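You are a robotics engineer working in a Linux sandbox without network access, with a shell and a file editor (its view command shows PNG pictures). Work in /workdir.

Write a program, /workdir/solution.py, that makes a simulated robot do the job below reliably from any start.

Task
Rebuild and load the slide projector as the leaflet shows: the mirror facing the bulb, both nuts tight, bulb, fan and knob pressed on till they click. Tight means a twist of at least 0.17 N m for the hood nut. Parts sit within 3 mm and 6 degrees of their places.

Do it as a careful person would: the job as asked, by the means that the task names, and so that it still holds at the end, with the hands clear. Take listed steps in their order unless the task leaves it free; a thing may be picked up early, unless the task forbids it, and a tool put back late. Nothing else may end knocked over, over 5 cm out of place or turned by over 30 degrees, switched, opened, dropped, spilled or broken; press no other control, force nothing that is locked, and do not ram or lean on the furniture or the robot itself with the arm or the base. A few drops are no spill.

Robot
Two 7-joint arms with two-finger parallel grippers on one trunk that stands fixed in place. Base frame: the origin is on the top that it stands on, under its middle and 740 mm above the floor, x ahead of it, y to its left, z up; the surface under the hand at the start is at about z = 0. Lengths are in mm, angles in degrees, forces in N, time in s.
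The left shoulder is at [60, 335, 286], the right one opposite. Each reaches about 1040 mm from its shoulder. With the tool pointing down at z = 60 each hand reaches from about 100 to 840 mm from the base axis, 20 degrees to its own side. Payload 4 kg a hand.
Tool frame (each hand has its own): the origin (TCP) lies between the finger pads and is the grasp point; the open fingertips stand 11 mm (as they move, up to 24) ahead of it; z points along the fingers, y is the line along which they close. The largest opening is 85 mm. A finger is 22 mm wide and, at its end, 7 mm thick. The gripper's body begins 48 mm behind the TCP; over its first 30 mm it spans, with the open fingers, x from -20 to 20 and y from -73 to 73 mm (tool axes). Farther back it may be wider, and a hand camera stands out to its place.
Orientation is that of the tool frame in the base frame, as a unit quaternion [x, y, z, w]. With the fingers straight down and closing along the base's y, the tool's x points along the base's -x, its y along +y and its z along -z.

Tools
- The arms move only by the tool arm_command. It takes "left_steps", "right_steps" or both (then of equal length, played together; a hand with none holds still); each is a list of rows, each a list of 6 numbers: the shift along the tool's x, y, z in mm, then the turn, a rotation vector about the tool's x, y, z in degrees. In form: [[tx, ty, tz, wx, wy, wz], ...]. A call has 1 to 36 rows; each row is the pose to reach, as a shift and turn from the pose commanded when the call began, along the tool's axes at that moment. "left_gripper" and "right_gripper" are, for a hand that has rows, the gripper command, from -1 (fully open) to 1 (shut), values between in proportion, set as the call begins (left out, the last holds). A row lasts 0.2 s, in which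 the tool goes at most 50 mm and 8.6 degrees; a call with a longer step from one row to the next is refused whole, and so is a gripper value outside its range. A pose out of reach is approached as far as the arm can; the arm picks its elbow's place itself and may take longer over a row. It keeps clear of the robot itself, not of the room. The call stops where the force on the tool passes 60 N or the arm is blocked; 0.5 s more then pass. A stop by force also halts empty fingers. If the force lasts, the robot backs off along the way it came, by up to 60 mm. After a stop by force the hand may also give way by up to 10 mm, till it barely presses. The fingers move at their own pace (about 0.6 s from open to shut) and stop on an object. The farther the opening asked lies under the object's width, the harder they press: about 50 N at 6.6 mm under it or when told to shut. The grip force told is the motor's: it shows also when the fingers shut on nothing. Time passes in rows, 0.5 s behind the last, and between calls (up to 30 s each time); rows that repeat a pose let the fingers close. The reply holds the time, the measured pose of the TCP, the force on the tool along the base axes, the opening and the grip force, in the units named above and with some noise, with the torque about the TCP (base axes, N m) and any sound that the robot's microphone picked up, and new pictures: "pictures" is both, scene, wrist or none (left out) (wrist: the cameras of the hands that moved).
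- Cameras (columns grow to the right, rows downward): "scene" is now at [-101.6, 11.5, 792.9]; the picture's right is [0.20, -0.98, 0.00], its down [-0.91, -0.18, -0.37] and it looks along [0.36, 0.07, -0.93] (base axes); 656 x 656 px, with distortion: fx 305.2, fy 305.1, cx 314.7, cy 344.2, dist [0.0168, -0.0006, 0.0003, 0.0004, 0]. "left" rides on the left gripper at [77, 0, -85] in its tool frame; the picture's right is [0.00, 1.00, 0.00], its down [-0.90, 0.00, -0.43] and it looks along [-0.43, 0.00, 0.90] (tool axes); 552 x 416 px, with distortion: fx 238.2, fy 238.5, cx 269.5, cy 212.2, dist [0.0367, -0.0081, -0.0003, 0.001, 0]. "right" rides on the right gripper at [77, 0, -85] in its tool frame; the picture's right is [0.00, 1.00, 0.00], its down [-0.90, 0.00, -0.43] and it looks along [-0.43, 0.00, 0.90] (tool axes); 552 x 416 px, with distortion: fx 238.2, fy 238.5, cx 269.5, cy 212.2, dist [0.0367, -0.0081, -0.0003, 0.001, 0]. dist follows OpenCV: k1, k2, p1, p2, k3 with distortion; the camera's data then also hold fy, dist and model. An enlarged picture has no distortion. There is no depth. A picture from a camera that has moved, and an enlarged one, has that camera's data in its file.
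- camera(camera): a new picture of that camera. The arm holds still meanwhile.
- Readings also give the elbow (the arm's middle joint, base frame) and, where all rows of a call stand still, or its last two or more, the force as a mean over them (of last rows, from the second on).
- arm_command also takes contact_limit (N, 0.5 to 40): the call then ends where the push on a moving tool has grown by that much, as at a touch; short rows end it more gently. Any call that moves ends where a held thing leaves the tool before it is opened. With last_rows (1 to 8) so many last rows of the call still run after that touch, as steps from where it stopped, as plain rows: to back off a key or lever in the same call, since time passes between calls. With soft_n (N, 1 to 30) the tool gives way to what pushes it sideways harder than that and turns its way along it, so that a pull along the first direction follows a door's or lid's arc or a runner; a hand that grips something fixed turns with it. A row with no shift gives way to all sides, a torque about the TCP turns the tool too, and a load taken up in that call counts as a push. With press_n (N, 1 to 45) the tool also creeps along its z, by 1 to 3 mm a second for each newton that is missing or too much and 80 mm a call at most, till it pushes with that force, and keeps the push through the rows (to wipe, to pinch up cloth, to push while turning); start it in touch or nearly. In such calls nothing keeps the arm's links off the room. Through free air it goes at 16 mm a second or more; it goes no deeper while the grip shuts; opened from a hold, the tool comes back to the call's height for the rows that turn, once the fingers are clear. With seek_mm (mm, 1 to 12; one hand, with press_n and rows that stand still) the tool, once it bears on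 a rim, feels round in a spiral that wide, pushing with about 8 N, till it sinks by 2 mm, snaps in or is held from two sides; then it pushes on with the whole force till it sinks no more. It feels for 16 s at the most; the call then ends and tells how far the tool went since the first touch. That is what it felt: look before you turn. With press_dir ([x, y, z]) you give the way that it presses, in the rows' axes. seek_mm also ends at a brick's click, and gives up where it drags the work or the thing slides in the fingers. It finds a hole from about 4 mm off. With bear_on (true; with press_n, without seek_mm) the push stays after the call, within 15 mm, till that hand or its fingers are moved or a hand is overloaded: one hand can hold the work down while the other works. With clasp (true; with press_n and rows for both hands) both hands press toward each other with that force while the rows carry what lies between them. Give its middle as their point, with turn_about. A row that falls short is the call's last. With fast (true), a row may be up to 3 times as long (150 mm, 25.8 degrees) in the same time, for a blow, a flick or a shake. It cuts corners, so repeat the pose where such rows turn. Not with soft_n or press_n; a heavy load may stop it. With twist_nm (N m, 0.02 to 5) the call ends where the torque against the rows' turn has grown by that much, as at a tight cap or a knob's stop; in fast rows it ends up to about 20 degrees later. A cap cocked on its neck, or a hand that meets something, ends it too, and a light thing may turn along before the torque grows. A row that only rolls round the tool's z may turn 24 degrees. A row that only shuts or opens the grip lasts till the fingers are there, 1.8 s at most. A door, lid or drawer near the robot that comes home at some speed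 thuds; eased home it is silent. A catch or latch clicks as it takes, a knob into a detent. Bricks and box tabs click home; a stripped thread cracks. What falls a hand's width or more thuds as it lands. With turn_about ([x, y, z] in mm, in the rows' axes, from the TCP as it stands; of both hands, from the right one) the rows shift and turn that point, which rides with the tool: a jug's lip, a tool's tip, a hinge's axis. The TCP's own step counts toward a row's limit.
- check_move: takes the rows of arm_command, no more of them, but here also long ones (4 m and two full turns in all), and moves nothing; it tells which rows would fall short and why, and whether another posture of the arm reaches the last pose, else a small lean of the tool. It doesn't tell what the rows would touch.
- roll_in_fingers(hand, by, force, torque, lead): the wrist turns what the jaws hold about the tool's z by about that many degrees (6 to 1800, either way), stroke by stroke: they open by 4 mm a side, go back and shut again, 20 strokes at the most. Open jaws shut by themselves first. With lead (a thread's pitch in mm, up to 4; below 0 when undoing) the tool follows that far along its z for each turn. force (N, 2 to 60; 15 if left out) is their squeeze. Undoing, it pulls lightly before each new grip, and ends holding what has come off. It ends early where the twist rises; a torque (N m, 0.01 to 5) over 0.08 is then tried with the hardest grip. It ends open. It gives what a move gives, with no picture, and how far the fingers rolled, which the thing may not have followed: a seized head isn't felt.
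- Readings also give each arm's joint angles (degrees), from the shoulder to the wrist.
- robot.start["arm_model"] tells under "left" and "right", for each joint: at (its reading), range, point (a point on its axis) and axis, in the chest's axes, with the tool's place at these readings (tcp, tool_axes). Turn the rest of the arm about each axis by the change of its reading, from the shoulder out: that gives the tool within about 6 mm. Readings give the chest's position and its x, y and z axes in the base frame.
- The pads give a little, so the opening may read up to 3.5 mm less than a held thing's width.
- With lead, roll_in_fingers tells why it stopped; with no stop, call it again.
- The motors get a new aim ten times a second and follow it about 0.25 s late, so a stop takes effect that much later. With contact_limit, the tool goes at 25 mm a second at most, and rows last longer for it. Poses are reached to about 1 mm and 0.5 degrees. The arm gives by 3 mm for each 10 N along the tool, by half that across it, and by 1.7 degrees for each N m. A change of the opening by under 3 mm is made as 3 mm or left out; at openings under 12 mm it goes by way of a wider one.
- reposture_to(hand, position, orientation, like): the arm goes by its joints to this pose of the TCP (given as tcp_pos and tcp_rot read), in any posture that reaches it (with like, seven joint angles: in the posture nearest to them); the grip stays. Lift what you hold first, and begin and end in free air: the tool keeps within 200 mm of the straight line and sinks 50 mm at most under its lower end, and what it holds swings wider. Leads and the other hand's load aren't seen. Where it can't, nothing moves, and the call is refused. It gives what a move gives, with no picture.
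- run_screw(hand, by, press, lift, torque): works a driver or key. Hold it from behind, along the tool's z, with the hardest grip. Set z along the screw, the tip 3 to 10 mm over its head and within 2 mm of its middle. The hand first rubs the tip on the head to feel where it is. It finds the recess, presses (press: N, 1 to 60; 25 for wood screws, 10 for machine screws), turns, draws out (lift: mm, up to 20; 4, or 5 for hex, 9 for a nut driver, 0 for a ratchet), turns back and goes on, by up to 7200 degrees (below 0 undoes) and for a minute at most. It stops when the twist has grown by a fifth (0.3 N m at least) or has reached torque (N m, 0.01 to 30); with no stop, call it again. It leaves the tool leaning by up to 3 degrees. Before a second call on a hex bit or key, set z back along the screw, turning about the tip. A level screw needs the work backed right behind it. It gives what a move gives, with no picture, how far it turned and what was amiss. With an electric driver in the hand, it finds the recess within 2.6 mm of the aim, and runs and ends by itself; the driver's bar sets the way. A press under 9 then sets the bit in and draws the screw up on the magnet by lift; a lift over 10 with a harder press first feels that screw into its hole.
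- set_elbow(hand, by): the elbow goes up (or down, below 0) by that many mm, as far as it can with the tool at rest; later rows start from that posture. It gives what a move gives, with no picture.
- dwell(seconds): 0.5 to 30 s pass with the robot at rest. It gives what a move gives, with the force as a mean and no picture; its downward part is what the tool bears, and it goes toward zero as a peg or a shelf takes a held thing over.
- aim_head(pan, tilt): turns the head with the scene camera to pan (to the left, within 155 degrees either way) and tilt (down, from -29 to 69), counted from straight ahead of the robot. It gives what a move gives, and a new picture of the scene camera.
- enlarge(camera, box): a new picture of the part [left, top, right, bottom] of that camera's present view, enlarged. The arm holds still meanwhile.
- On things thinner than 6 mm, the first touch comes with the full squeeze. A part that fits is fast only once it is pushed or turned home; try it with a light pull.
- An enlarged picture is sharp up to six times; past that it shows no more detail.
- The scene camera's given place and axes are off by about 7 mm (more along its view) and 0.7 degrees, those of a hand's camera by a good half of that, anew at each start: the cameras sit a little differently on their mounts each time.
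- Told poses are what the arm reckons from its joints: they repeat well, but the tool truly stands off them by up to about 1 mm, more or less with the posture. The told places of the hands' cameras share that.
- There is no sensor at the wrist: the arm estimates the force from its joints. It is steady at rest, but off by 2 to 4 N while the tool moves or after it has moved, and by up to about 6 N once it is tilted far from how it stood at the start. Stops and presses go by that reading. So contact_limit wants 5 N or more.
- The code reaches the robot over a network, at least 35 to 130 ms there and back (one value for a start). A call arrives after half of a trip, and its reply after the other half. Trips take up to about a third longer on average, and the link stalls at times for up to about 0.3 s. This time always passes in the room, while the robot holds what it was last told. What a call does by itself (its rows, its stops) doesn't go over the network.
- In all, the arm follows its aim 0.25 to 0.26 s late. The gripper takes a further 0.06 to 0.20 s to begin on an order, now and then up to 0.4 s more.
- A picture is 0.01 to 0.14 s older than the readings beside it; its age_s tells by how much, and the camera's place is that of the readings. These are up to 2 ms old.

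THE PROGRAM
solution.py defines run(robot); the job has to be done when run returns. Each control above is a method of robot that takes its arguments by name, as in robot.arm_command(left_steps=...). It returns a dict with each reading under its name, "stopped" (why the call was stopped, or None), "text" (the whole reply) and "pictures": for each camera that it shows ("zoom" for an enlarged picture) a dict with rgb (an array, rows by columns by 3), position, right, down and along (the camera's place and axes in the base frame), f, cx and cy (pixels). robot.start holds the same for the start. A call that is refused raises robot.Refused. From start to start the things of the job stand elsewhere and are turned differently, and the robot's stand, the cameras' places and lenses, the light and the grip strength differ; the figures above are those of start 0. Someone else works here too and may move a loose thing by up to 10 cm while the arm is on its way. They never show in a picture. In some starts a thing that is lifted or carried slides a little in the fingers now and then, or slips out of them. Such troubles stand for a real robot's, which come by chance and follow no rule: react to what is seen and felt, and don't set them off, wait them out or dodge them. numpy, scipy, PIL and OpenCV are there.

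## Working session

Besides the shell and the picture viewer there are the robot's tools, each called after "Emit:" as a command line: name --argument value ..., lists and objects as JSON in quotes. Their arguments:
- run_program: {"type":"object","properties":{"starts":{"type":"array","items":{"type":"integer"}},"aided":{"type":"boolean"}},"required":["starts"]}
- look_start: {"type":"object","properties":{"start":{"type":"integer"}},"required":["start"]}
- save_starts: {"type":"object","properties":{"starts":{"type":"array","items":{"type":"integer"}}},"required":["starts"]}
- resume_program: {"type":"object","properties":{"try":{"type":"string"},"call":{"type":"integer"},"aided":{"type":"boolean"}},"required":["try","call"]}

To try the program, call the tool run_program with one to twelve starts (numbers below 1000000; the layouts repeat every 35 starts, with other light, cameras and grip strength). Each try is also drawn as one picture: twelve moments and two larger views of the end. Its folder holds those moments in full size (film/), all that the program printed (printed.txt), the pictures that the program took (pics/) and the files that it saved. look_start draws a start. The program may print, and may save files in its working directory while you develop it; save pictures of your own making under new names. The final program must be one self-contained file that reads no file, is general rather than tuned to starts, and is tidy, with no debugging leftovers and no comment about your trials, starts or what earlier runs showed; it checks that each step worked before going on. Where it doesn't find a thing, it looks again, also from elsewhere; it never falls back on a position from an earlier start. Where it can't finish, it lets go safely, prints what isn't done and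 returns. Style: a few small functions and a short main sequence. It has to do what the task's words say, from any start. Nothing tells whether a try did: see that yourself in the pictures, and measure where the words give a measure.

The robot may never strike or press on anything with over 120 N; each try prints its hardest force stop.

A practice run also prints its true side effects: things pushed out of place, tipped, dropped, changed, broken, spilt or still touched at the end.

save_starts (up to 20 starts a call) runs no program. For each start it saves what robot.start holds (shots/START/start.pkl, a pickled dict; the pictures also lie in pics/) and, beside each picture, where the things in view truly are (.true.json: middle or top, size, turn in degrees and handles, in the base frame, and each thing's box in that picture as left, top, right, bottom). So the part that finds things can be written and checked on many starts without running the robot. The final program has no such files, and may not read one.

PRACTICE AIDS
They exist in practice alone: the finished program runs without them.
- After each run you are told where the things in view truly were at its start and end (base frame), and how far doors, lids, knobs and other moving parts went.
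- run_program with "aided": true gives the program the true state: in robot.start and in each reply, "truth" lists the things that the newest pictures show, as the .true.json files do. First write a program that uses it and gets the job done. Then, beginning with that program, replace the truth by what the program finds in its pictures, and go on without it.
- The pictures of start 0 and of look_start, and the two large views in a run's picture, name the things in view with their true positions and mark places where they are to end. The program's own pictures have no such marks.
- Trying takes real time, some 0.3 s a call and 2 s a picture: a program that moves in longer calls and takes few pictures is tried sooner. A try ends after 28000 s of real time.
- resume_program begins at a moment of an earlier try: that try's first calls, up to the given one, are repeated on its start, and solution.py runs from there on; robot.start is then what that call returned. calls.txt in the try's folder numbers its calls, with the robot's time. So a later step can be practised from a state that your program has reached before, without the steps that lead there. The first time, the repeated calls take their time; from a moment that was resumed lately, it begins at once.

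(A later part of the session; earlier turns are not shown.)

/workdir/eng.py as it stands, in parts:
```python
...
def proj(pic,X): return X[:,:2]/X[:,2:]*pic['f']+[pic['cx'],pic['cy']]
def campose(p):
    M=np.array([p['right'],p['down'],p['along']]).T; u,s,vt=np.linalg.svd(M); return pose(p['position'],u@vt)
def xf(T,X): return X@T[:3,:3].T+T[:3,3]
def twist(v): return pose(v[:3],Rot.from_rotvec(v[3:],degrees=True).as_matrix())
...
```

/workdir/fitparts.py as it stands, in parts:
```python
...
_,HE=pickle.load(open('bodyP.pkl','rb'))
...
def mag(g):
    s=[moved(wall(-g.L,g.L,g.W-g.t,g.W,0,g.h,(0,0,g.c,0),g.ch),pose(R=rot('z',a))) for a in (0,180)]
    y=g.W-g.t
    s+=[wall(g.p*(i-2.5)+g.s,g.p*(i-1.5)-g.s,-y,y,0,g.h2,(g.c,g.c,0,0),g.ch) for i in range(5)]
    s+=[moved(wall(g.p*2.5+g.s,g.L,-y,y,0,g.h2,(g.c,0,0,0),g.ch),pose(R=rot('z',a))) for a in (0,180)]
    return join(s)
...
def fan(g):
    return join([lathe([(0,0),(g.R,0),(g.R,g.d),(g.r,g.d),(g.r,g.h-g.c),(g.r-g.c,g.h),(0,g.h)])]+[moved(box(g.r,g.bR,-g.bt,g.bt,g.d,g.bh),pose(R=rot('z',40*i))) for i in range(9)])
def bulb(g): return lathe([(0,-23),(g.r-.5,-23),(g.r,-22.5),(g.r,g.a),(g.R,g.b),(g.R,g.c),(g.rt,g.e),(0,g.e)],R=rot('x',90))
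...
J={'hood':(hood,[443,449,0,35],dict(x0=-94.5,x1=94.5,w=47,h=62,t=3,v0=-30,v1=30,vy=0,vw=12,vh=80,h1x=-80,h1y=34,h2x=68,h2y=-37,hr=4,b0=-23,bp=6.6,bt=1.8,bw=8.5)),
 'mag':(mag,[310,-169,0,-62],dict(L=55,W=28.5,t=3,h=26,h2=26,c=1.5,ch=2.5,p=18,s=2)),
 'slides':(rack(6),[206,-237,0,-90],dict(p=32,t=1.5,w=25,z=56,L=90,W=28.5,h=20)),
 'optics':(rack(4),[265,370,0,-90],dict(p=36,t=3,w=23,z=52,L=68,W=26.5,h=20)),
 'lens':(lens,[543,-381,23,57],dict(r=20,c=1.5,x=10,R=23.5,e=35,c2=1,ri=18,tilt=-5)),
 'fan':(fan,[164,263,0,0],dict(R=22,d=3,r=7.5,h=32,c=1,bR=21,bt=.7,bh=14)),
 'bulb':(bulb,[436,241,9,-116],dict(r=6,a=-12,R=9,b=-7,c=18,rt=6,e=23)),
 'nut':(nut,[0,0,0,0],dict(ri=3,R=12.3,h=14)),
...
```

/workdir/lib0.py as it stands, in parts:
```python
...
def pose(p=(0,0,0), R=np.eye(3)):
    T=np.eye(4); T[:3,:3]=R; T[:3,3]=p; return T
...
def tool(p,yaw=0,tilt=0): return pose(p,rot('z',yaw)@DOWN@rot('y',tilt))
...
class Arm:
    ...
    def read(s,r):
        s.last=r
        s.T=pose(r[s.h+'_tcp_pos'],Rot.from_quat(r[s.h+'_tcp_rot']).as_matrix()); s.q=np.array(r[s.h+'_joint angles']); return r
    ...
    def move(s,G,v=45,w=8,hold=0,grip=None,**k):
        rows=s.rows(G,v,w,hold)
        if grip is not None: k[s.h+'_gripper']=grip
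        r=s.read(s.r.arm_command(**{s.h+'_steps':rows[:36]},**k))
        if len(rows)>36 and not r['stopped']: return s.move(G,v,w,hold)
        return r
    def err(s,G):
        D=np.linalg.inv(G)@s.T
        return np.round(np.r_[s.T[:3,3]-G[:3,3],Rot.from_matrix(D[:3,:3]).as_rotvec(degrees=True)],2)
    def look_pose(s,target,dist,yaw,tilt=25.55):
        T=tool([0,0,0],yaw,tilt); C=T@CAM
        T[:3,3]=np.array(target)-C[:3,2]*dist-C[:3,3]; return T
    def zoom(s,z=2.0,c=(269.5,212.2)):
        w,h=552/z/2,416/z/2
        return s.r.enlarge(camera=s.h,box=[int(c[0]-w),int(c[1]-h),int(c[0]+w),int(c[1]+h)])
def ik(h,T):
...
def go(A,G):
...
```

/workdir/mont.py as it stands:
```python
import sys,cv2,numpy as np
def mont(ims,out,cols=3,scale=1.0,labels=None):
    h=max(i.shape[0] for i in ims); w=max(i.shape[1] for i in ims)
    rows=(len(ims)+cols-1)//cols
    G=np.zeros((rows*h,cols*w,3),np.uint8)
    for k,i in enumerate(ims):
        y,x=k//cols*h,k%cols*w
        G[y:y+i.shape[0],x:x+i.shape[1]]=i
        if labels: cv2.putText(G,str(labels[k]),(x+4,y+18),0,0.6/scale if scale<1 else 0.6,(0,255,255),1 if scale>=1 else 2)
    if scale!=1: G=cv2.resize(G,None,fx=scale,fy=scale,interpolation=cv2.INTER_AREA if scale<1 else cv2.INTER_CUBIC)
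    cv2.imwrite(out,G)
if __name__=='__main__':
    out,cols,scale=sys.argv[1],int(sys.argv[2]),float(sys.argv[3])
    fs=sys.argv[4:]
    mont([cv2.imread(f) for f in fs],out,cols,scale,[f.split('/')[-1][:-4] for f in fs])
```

View /workdir/tmp/m.png

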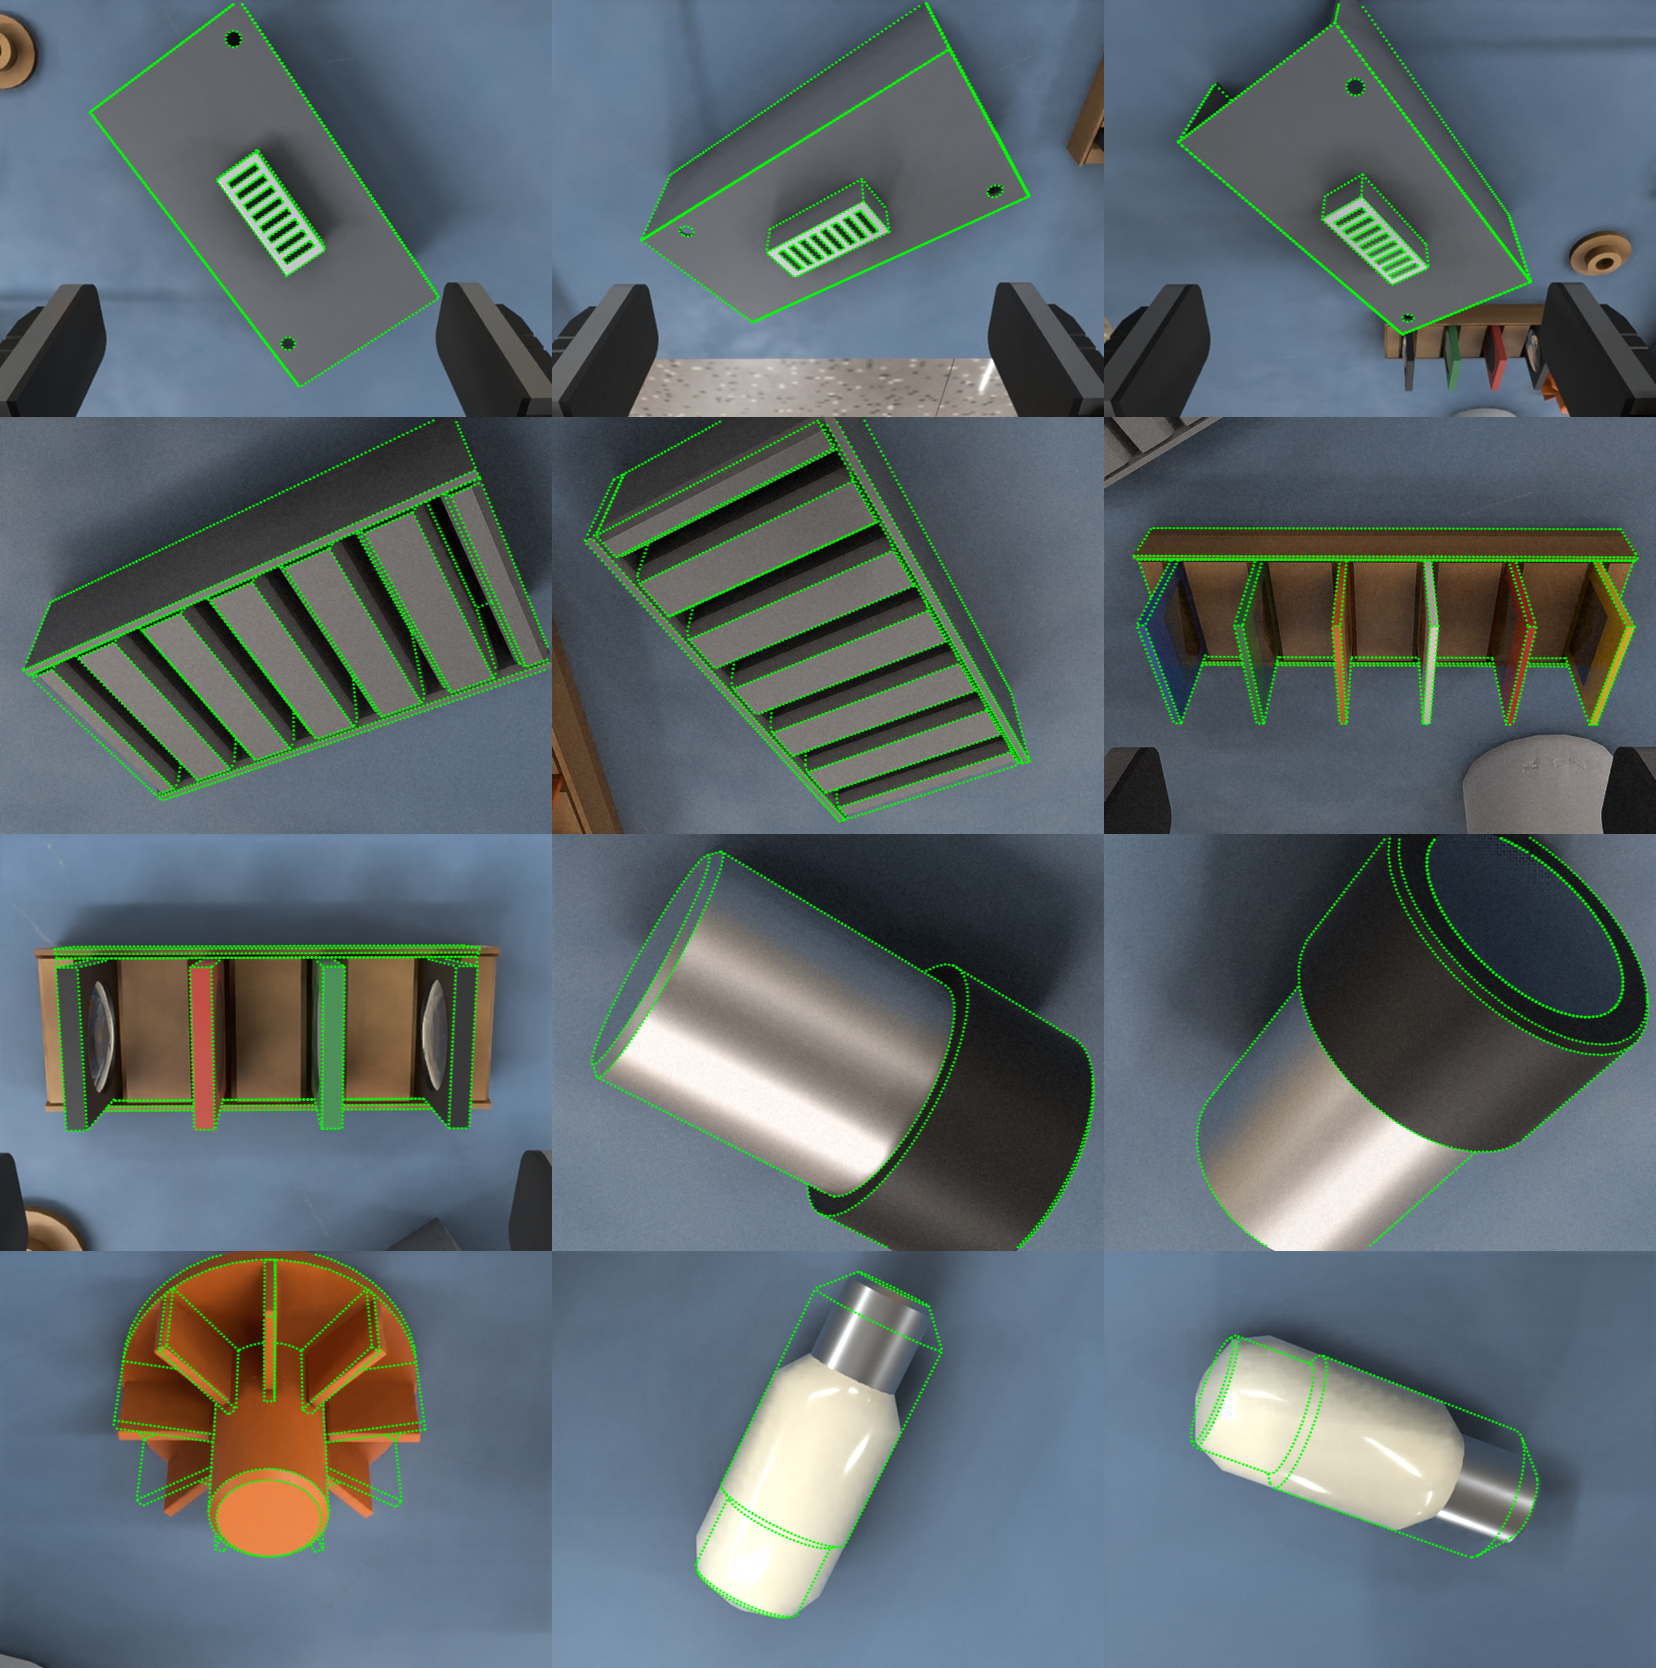

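```bash
cd /workdir; cat > solution.py <<'EOF'
import sys,os; sys.path.insert(0,'/workdir')
import lib0
from lib0 import *
np.set_printoptions(suppress=True,linewidth=200)
import builtins
def run(robot):
    log=open('log.txt','w'); lib0.print=lambda *a: builtins.print(*a,file=log,flush=True)
    L=Arm(robot,'left'); R=Arm(robot,'right')
    go(L,tool([200,680,350],200))
    out=[]
    def shot(A,name,target,dist,yaw,tilt,zoom):
        G=A.look_pose(target,dist,yaw,tilt)
        if ik(A.h,G) is None: return
        if A.T[2,3]<170:
            U=A.T.copy(); U[2,3]=180; A.move(U)
        U=G.copy(); U[2,3]=max(U[2,3],180)
        if go(A,U) is None: return
        A.move(G,hold=2)
        for z in zoom:
            out.append((name,A.h,A.T,A.q,A.zoom(z)['pictures']['zoom']))
        return True
    for name,tg,d,z in (('nut',[385,-310,10],200,5),('knob',[277,-38,10],215,5),('cradle',[455,-170,10],220,4)):
      for yaw,tilt in [(0,-15),(-90,-15),(100,-15),(220,20)]:
        shot(R,name,tg,d,yaw,tilt,[z])
    for yaw,tilt in [(0,0),(60,-10),(100,-20)]: shot(R,'leaflet',[650,60,150],480,yaw,tilt,[1])
    go(R,tool([330,-150,260],180))
    go(L,L.look_pose([330,-150,330],380,-90,-50))
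    for g in (-1,-.4,0.4,.72,1):
        r=R.move(R.T,hold=5,grip=g); r=R.move(R.T,hold=1)
        out.append(('own',r['right_opening'],R.T,R.q,robot.enlarge(camera='right',box=[100,160,440,416])['pictures']['zoom']))
    go(R,tool([330,-150,260],90))
    for g in (-1,-.4,0.4,.72,1):
        r=R.move(R.T,hold=5,grip=g); r=R.move(R.T,hold=1)
        out.append(('grip',r['right_opening'],R.T,R.q,L.zoom(2.2)['pictures']['zoom']))
    out.append(('grip',r['right_opening'],R.T,R.q,L.zoom(1.2)['pictures']['zoom']))
    for yaw in (180,270):
        go(R,tool([330,-150,260],yaw))
        out.append(('grip',r['right_opening'],R.T,R.q,L.zoom(1.6)['pictures']['zoom']))
    pickle.dump(out,open('/workdir/views2.pkl','wb'))
EOF
python3 - <<'EOF'
s=open('/workdir/fitparts.py').read()
s=s.replace("40*i))) for i in range(9)","45*i))) for i in range(8)").replace("[436,241,9,-116]","[436,241,9,64]").replace("r=6,a=-12,R=9,b=-7,c=18,rt=6,e=23","r=6,a=-12,R=9,b=-7,c=19,rt=6.5,e=23").replace("r=7.5,h=32,c=1,bR=21,bt=.7,bh=14","r=8,h=32,c=1,bR=21.5,bt=.7,bh=16")
s=s.replace("g.L,-y,y,0,g.h2,(g.c,0,0,0)","g.L,-y,y,0,g.h2,(g.c,g.c,0,0)").replace("c=1.5,ch=2.5,p=18,s=2","c=2,ch=3.3,p=18,s=1.9").replace("L=68,W=26.5","L=73,W=26.5")
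open('/workdir/fitparts.py','w').write(s)
EOF
```

```text
(no output)
```

Emit:
run_program --starts '[4]'

```text
start 4: the program crashed; ended at 113 s after 48 calls; force stops 0; side effects: none; picture: runs/007_start4/film.png
truly, at the start (base frame, mm): projector body middle [285.0, 97.0, 58.0], turned 179.0 degrees; red-framed mirror middle [265.0, 352.0, 29.0], turned -90.0 degrees; condenser lens middle [265.0, 424.0, 29.0], turned -90.0 degrees; green heat filter middle [265.0, 388.0, 29.0], turned -90.0 degrees; condenser lens middle [265.0, 316.0, 29.0], turned -90.0 degrees; lamp hood middle [443.0, 449.0, 40.0], turned 35.0 degrees; projection lens middle [543.0, -381.0, 23.0], turned 57.0 degrees; slide magazine middle [310.0, -169.0, 13.0], turned -62.0 degrees; white photo slide middle [206.0, -253.0, 31.0], turned -90.0 degrees; blue photo slide middle [205.0, -157.0, 31.0], turned -90.0 degrees; yellow photo slide middle [206.0, -317.0, 31.0], turned -90.0 degrees; green photo slide middle [206.0, -189.0, 31.0], turned -90.0 degrees; red photo slide middle [206.0, -285.0, 31.0], turned -90.0 degrees; orange photo slide middle [206.0, -221.0, 31.0], turned -90.0 degrees; projector bulb middle [436.0, 241.0, 9.0], turned -116.0 degrees; orange fan middle [164.0, 263.0, 16.0], turned 0.0 degrees
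truly, at the end (base frame, mm): projector body middle [285.0, 97.0, 58.0], turned 179.0 degrees; red-framed mirror middle [265.0, 352.0, 29.0], turned -90.0 degrees; condenser lens middle [265.0, 424.0, 29.0], turned -90.0 degrees; green heat filter middle [265.0, 388.0, 29.0], turned -90.0 degrees; condenser lens middle [265.0, 316.0, 29.0], turned -90.0 degrees; lamp hood middle [443.0, 449.0, 40.0], turned 35.0 degrees; projection lens middle [543.0, -381.0, 23.0], turned 57.0 degrees; slide magazine middle [310.0, -169.0, 13.0], turned -62.0 degrees; white photo slide middle [206.0, -253.0, 31.0], turned -90.0 degrees; blue photo slide middle [205.0, -157.0, 31.0], turned -90.0 degrees; yellow photo slide middle [206.0, -317.0, 31.0], turned -90.0 degrees; green photo slide middle [206.0, -189.0, 31.0], turned -90.0 degrees; red photo slide middle [206.0, -285.0, 31.0], turned -90.0 degrees; orange photo slide middle [206.0, -221.0, 31.0], turned -90.0 degrees; projector bulb middle [436.0, 241.0, 9.0], turned -116.0 degrees; orange fan middle [164.0, 263.0, 16.0], turned 0.0 degrees
Traceback (most recent call last):
  File "solution.py", line 25, in run
    for yaw,tilt in [(0,0),(60,-10),(100,-20)]: shot(R,'leaflet',[650,60,150],480,yaw,tilt,[1])
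                                                ~~~~^^^^^^^^^^^^^^^^^^^^^^^^^^^^^^^^^^^^^^^^^^^
  File "solution.py", line 20, in shot
    out.append((name,A.h,A.T,A.q,A.zoom(z)['pictures']['zoom']))
                                 ~~~~~~^^^
  File "/workdir/lib0.py", line 33, in zoom
    return s.r.enlarge(camera=s.h,box=[int(c[0]-w),int(c[1]-h),int(c[0]+w),int(c[1]+h)])
           ~~~~~~~~~~~^^^^^^^^^^^^^^^^^^^^^^^^^^^^^^^^^^^^^^^^^^^^^^^^^^^^^^^^^^^^^^^^^^
Refused: -6 is not a number from 0 to 552
```

```bash
cd /workdir; sed -i 's/box=\[int(c\[0\]-w),int(c\[1\]-h),int(c\[0\]+w),int(c\[1\]+h)\]/box=[max(0,int(c[0]-w)),max(0,int(c[1]-h)),min(552,int(c[0]+w)),min(416,int(c[1]+h))]/' lib0.py
```

```text
(no output)
```

Emit:
run_program --starts '[4]'

```text
start 4: the program ran to its end; ended at 175 s after 86 calls; force stops 0; side effects: none; picture: runs/008_start4/film.png
truly, at the start (base frame, mm): projector body middle [285.0, 97.0, 58.0], turned 179.0 degrees; red-framed mirror middle [265.0, 352.0, 29.0], turned -90.0 degrees; condenser lens middle [265.0, 424.0, 29.0], turned -90.0 degrees; green heat filter middle [265.0, 388.0, 29.0], turned -90.0 degrees; condenser lens middle [265.0, 316.0, 29.0], turned -90.0 degrees; lamp hood middle [443.0, 449.0, 40.0], turned 35.0 degrees; projection lens middle [543.0, -381.0, 23.0], turned 57.0 degrees; slide magazine middle [310.0, -169.0, 13.0], turned -62.0 degrees; white photo slide middle [206.0, -253.0, 31.0], turned -90.0 degrees; blue photo slide middle [205.0, -157.0, 31.0], turned -90.0 degrees; yellow photo slide middle [206.0, -317.0, 31.0], turned -90.0 degrees; green photo slide middle [206.0, -189.0, 31.0], turned -90.0 degrees; red photo slide middle [206.0, -285.0, 31.0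], turned -90.0 degrees; orange photo slide middle [206.0, -221.0, 31.0], turned -90.0 degrees; projector bulb middle [436.0, 241.0, 9.0], turned -116.0 degrees; orange fan middle [164.0, 263.0, 16.0], turned 0.0 degrees
truly, at the end (base frame, mm): projector body middle [285.0, 97.0, 58.0], turned 179.0 degrees; red-framed mirror middle [265.0, 352.0, 29.0], turned -90.0 degrees; condenser lens middle [265.0, 424.0, 29.0], turned -90.0 degrees; green heat filter middle [265.0, 388.0, 29.0], turned -90.0 degrees; condenser lens middle [265.0, 316.0, 29.0], turned -90.0 degrees; lamp hood middle [443.0, 449.0, 40.0], turned 35.0 degrees; projection lens middle [543.0, -381.0, 23.0], turned 57.0 degrees; slide magazine middle [310.0, -169.0, 13.0], turned -62.0 degrees; white photo slide middle [206.0, -253.0, 31.0], turned -90.0 degrees; blue photo slide middle [205.0, -157.0, 31.0], turned -90.0 degrees; yellow photo slide middle [206.0, -317.0, 31.0], turned -90.0 degrees; green photo slide middle [206.0, -189.0, 31.0], turned -90.0 degrees; red photo slide middle [206.0, -285.0, 31.0], turned -90.0 degrees; orange photo slide middle [206.0, -221.0, 31.0], turned -90.0 degrees; projector bulb middle [436.0, 241.0, 9.0], turned -116.0 degrees; orange fan middle [164.0, 263.0, 16.0], turned 0.0 degrees
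```

```bash
cd /workdir; python3 - <<'EOF'
import pickle,cv2,collections
from mont import mont
V=pickle.load(open('views2.pkl','rb'))
print(collections.Counter(v[0] for v in V),[v[1] for v in V if v[0]=='own'])
def g(n,k): return [v[4]['rgb'][...,::-1] for v in V if v[0]==n][:k]
mont(g('nut',2)+g('knob',2)+g('cradle',2)+g('leaflet',3),'tmp/a.png',3,.8)
mont(g('own',5)[::2]+g('grip',8),'tmp/b.png',3,1)
EOF
```

```text
Counter({'grip': 8, 'own': 5, 'knob': 4, 'cradle': 4, 'nut': 3, 'leaflet': 1}) [85.2, 60.0, 25.2, 12.5, 0.0]
```

View /workdir/tmp/a.png

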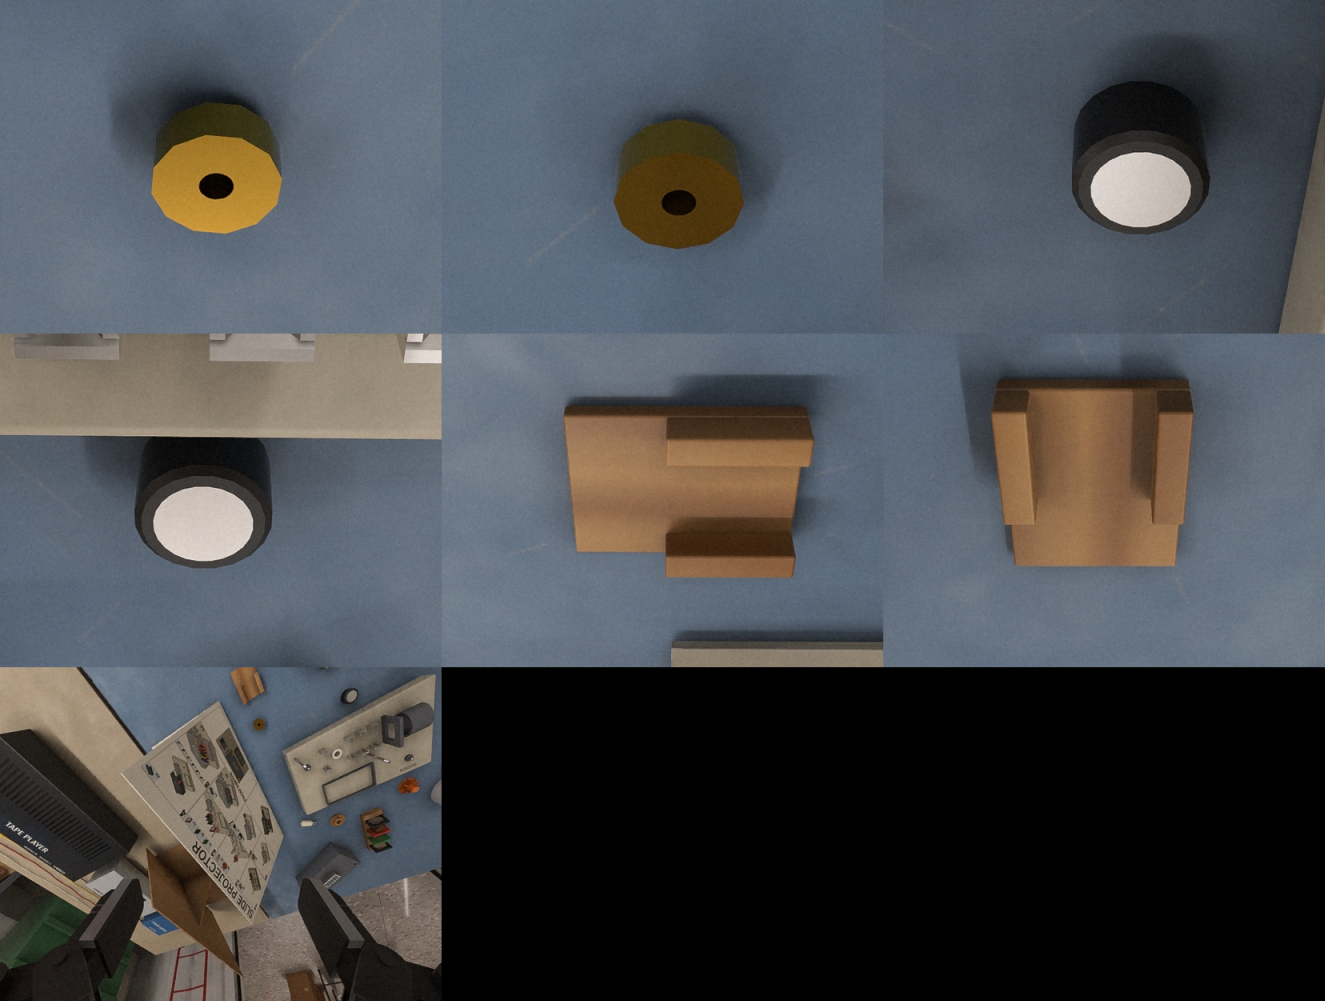

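View /workdir/tmp/b.png

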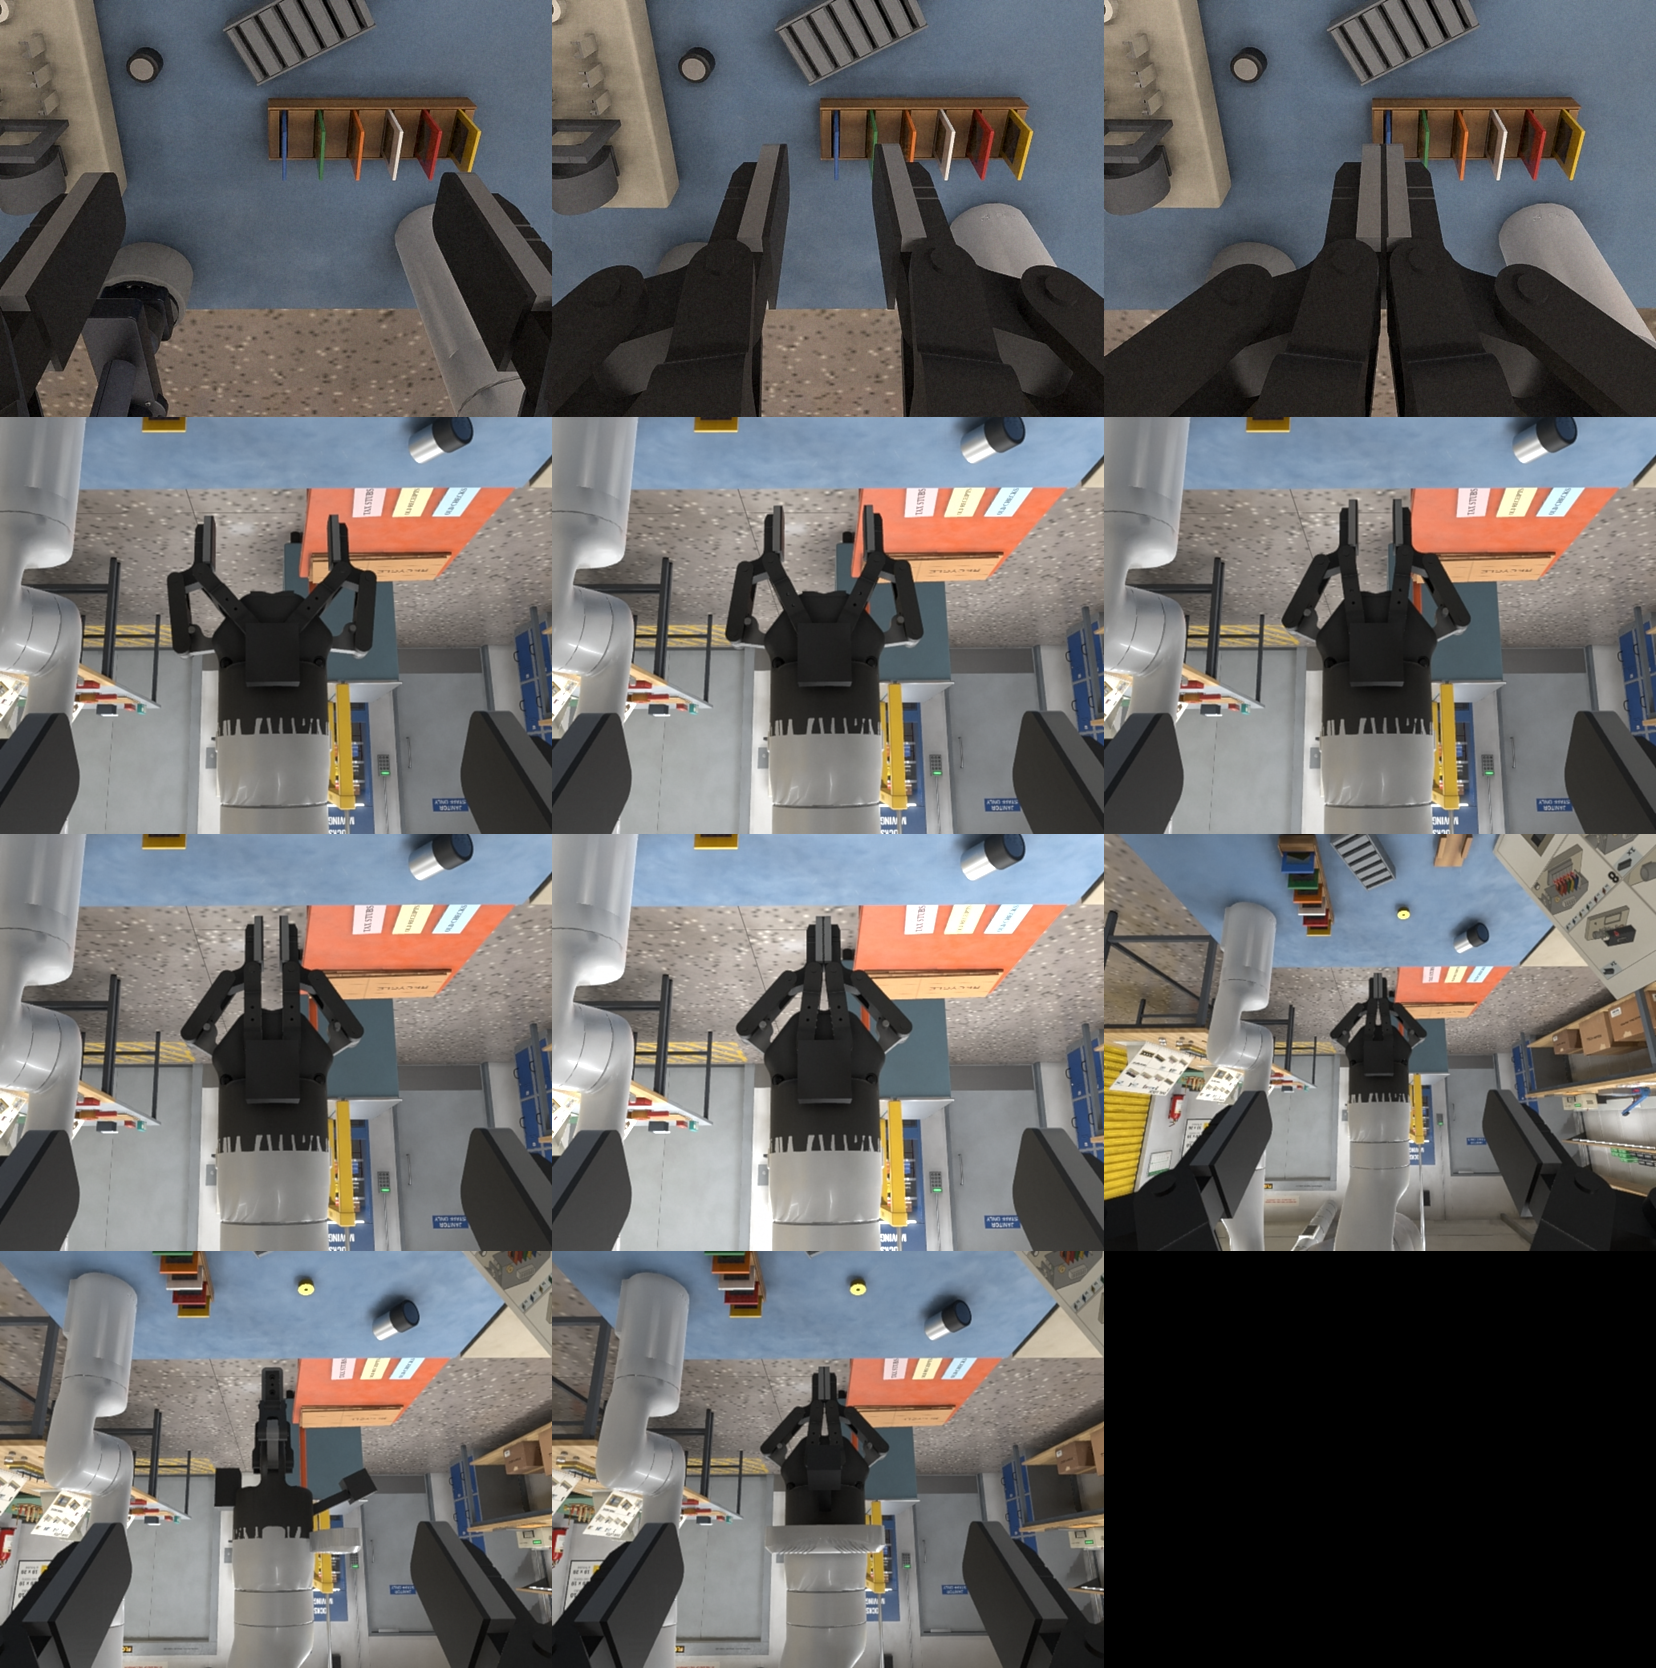

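```bash
cd /workdir; cat > tmp/g.py <<'EOF'
import sys; sys.path.insert(0,'/workdir')
from fitparts import *
G=[v for v in V if v[0]=='grip']; ims=[]
for i,ax,s,z0,hh in ((0,1,3,30,190),(2,1,3,30,190),(4,1,3,30,190),(6,0,2.2,30,259)):
    v=G[i]; C=campose(v[4])@twist(HE['left'][:6]); T=np.linalg.inv(C)@v[2]
    a,b=np.meshgrid(np.arange(-80,80,1/s) if ax else np.arange(-70,120,1/s),np.arange(z0,z0-hh,-1/s))
    X=np.zeros(a.shape+(3,)); X[...,ax]=a; X[...,2]=b
    p=proj(v[4],xf(T,X.reshape(-1,3))).reshape(a.shape+(2,)).astype(np.float32)
    im=cv2.remap((255*(v[4]['rgb'][...,::-1]/255)**.6).astype(np.uint8),p[...,0],p[...,1],cv2.INTER_CUBIC)
    for g in range(-80,121,20):
        x=int((g-a[0,0])*s); cv2.line(im,(x,0),(x,999),(0,255,0),1); cv2.putText(im,str(g),(x+2,12),0,.4,(0,0,255))
    for g in range(20,-260,-20):
        y=int((z0-g)*s); cv2.line(im,(0,y),(999,y),(0,255,0),1); cv2.putText(im,str(g),(2,y-2),0,.4,(0,0,255))
    ims.append(im)
mont(ims,'tmp/a.png',4)
def tri(name,us):
    A=np.zeros((3,3));b=np.zeros(3)
    for v,u in zip([v for v in V if v[0]==name],us):
        p=v[4];C=campose(p)@twist(HE[v[1]][:6]); d=C[:3,:3]@np.r_[(np.array(u)-[p['cx'],p['cy']])/p['f'],1]; d/=np.linalg.norm(d); M=np.eye(3)-np.outer(d,d); A+=M; b+=M@C[:3,3]
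    return np.linalg.solve(A,b)-(HE['right'][6:9]-[285,97,0])
n=tri('nut',[(216/.8,186/.8),(679/.8-552,202/.8)]); k=tri('knob',[(1140/.8-1104,189/.8),(203/.8,523/.8-417)]); print(n,k)
o=run('nut',[*n[:2],0,0],2,R=12.2,ri=3.2)+run('knob',[*k[:2],0,0],1,c=1.5,ch=1.5)+run('fan',show=1)+run('bulb',show=1)+run('mag',show=1,rg=(5,4,3,2,2)); run('optics')
mont(o,'tmp/m.png',3,.8)
EOF
python3 tmp/g.py
```

```text
[ 383.02 -308.65   13.89] [271.52 -33.81  18.01]
nut [ 383.09 -308.84    0.06    0.07] {'ri': 3.29, 'R': 12.2, 'h': 13.93}
knob [271.46 -33.72   0.24   0.15] {'R': 13.93, 'h': 17.98, 'c': 1.48, 'ch': 1.58, 'r': 10.03}
fan [164.92 262.74  -0.11  -0.1 ] {'R': 22.11, 'd': 2.99, 'r': 8.03, 'h': 32.1, 'c': 1.05, 'bR': 21.54, 'bt': 0.8, 'bh': 14.9}
bulb [437.53 240.73   8.92  64.34] {'r': 6.04, 'a': -11.47, 'R': 9.04, 'b': -7.45, 'c': 16.68, 'rt': 7.01, 'e': 20.7}
mag [ 310.04 -168.83    0.16  -61.44] {'L': 54.15, 'W': 28.58, 't': 3.0, 'h': 25.69, 'h2': 25.64, 'c': 1.12, 'ch': 1.67, 'p': 18.04, 's': 2.74}
optics [265.86 370.16   0.19 -89.67] {'p': 36.12, 't': 2.93, 'w': 22.94, 'z': 51.79, 'L': 73.52, 'W': 26.52, 'h': 20.03}
```

View /workdir/tmp/a.png

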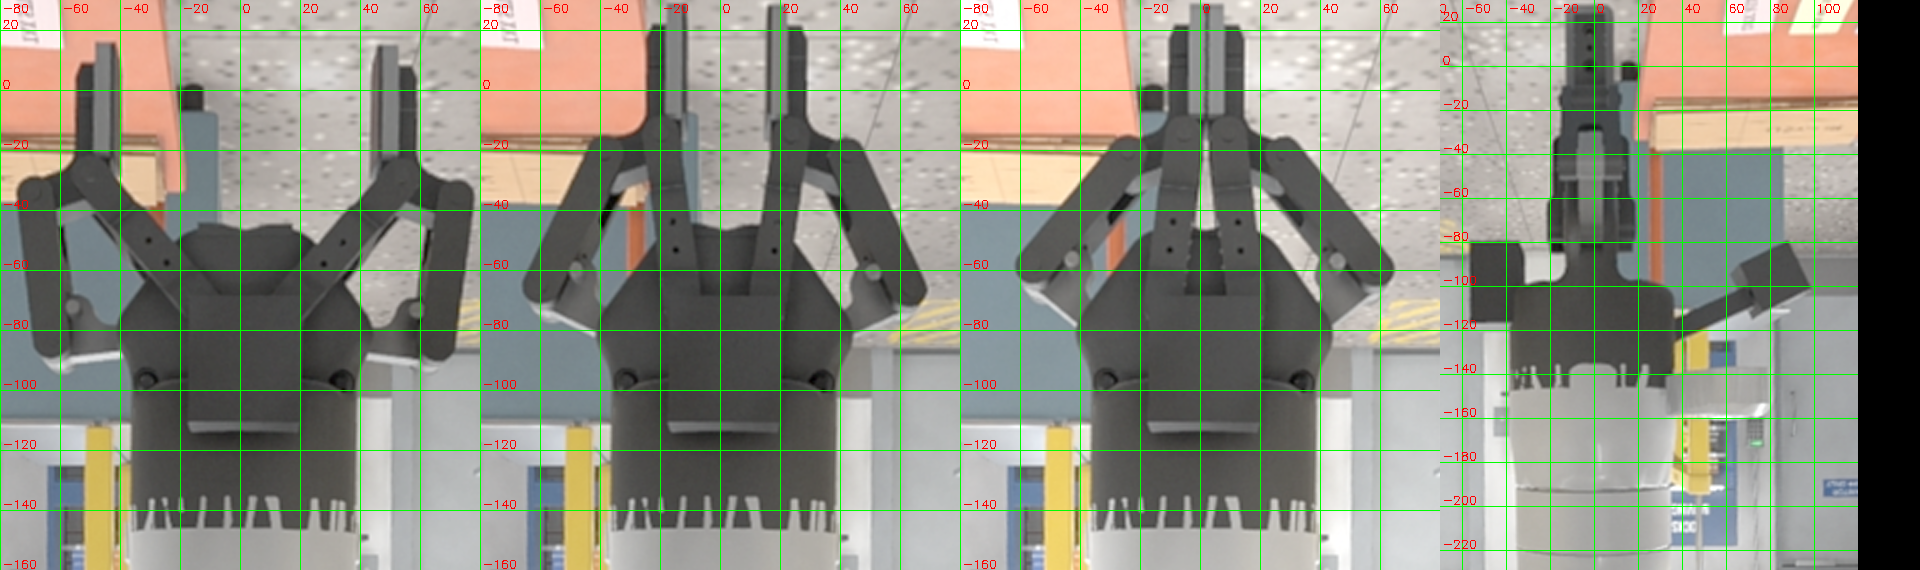

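View /workdir/tmp/m.png

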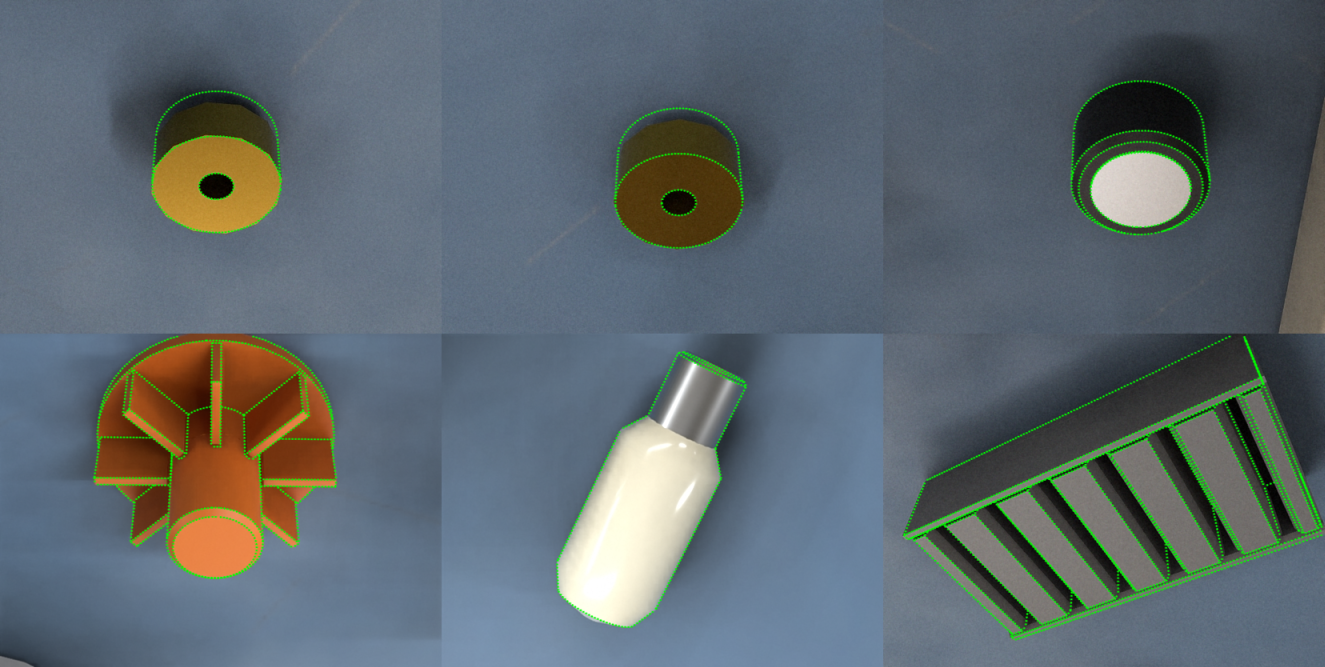

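```bash
cd /workdir
cat > solution.py <<'EOF'
import sys,os; sys.path.insert(0,'/workdir')
import lib0
from lib0 import *
np.set_printoptions(suppress=True,linewidth=200,precision=2)
import builtins
def run(robot):
    log=open('log.txt','w'); P=lib0.print=lambda *a: builtins.print(*a,file=log,flush=True)
    L=Arm(robot,'left'); R=Arm(robot,'right')
    go(L,tool([200,680,350],200))
    for p,yaw in (([300,0,200],180),([450,-300,150],-60)):
        G=tool(p,yaw); go(R,G)
        def st(rows,**k):
            r=R.read(robot.arm_command(right_steps=rows,**k)); return r
        for i in range(2): R.read(robot.dwell(seconds=.5)); P('dwell',R.err(G))
        cur=G.copy()
        for d in ([0,0,20],[0,0,20],[0,0,-40],[.3,0,0],[.3,0,0],[0,.3,0],[0,.3,0],[0,-.6,0],[-.6,0,0],[0,0,10],[0,0,10],[0,0,-20],[20,0,0],[-20,0,0],[0,0,0]):
            r=st([d+[0,0,0]]); cur=cur@pose(d); P(d,R.err(cur),r['right_force'])
        for d in ([0,0,20],[0,0,-20]):
            r=st([d+[0,0,0]],contact_limit=6); cur=cur@pose(d); P('cl',d,R.err(cur),r['right_force'],r['stopped'])
    P(r['text']); P(list(r))
EOF
```

```text
(no output)
```

Emit:
run_program --starts '[4]'

```text
start 4: the program ran to its end; ended at 59 s after 41 calls; force stops 0; side effects: none; picture: runs/009_start4/film.png
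truly, at the start (base frame, mm): projector body middle [285.0, 97.0, 58.0], turned 179.0 degrees; red-framed mirror middle [265.0, 352.0, 29.0], turned -90.0 degrees; condenser lens middle [265.0, 424.0, 29.0], turned -90.0 degrees; green heat filter middle [265.0, 388.0, 29.0], turned -90.0 degrees; condenser lens middle [265.0, 316.0, 29.0], turned -90.0 degrees; lamp hood middle [443.0, 449.0, 40.0], turned 35.0 degrees; projection lens middle [543.0, -381.0, 23.0], turned 57.0 degrees; slide magazine middle [310.0, -169.0, 13.0], turned -62.0 degrees; white photo slide middle [206.0, -253.0, 31.0], turned -90.0 degrees; blue photo slide middle [205.0, -157.0, 31.0], turned -90.0 degrees; yellow photo slide middle [206.0, -317.0, 31.0], turned -90.0 degrees; green photo slide middle [206.0, -189.0, 31.0], turned -90.0 degrees; red photo slide middle [206.0, -285.0, 31.0], turned -90.0 degrees; orange photo slide middle [206.0, -221.0, 31.0], turned -90.0 degrees; projector bulb middle [436.0, 241.0, 9.0], turned -116.0 degrees; orange fan middle [164.0, 263.0, 16.0], turned 0.0 degrees
truly, at the end (base frame, mm): projector body middle [285.0, 97.0, 58.0], turned 179.0 degrees; red-framed mirror middle [265.0, 352.0, 29.0], turned -90.0 degrees; condenser lens middle [265.0, 424.0, 29.0], turned -90.0 degrees; green heat filter middle [265.0, 388.0, 29.0], turned -90.0 degrees; condenser lens middle [265.0, 316.0, 29.0], turned -90.0 degrees; lamp hood middle [443.0, 449.0, 40.0], turned 35.0 degrees; projection lens middle [543.0, -381.0, 23.0], turned 57.0 degrees; slide magazine middle [310.0, -169.0, 13.0], turned -62.0 degrees; white photo slide middle [206.0, -253.0, 31.0], turned -90.0 degrees; blue photo slide middle [205.0, -157.0, 31.0], turned -90.0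 degrees; yellow photo slide middle [206.0, -317.0, 31.0], turned -90.0 degrees; green photo slide middle [206.0, -189.0, 31.0], turned -90.0 degrees; red photo slide middle [206.0, -285.0, 31.0], turned -90.0 degrees; orange photo slide middle [206.0, -221.0, 31.0], turned -90.0 degrees; projector bulb middle [436.0, 241.0, 9.0], turned -116.0 degrees; orange fan middle [164.0, 263.0, 16.0], turned 0.0 degrees
```

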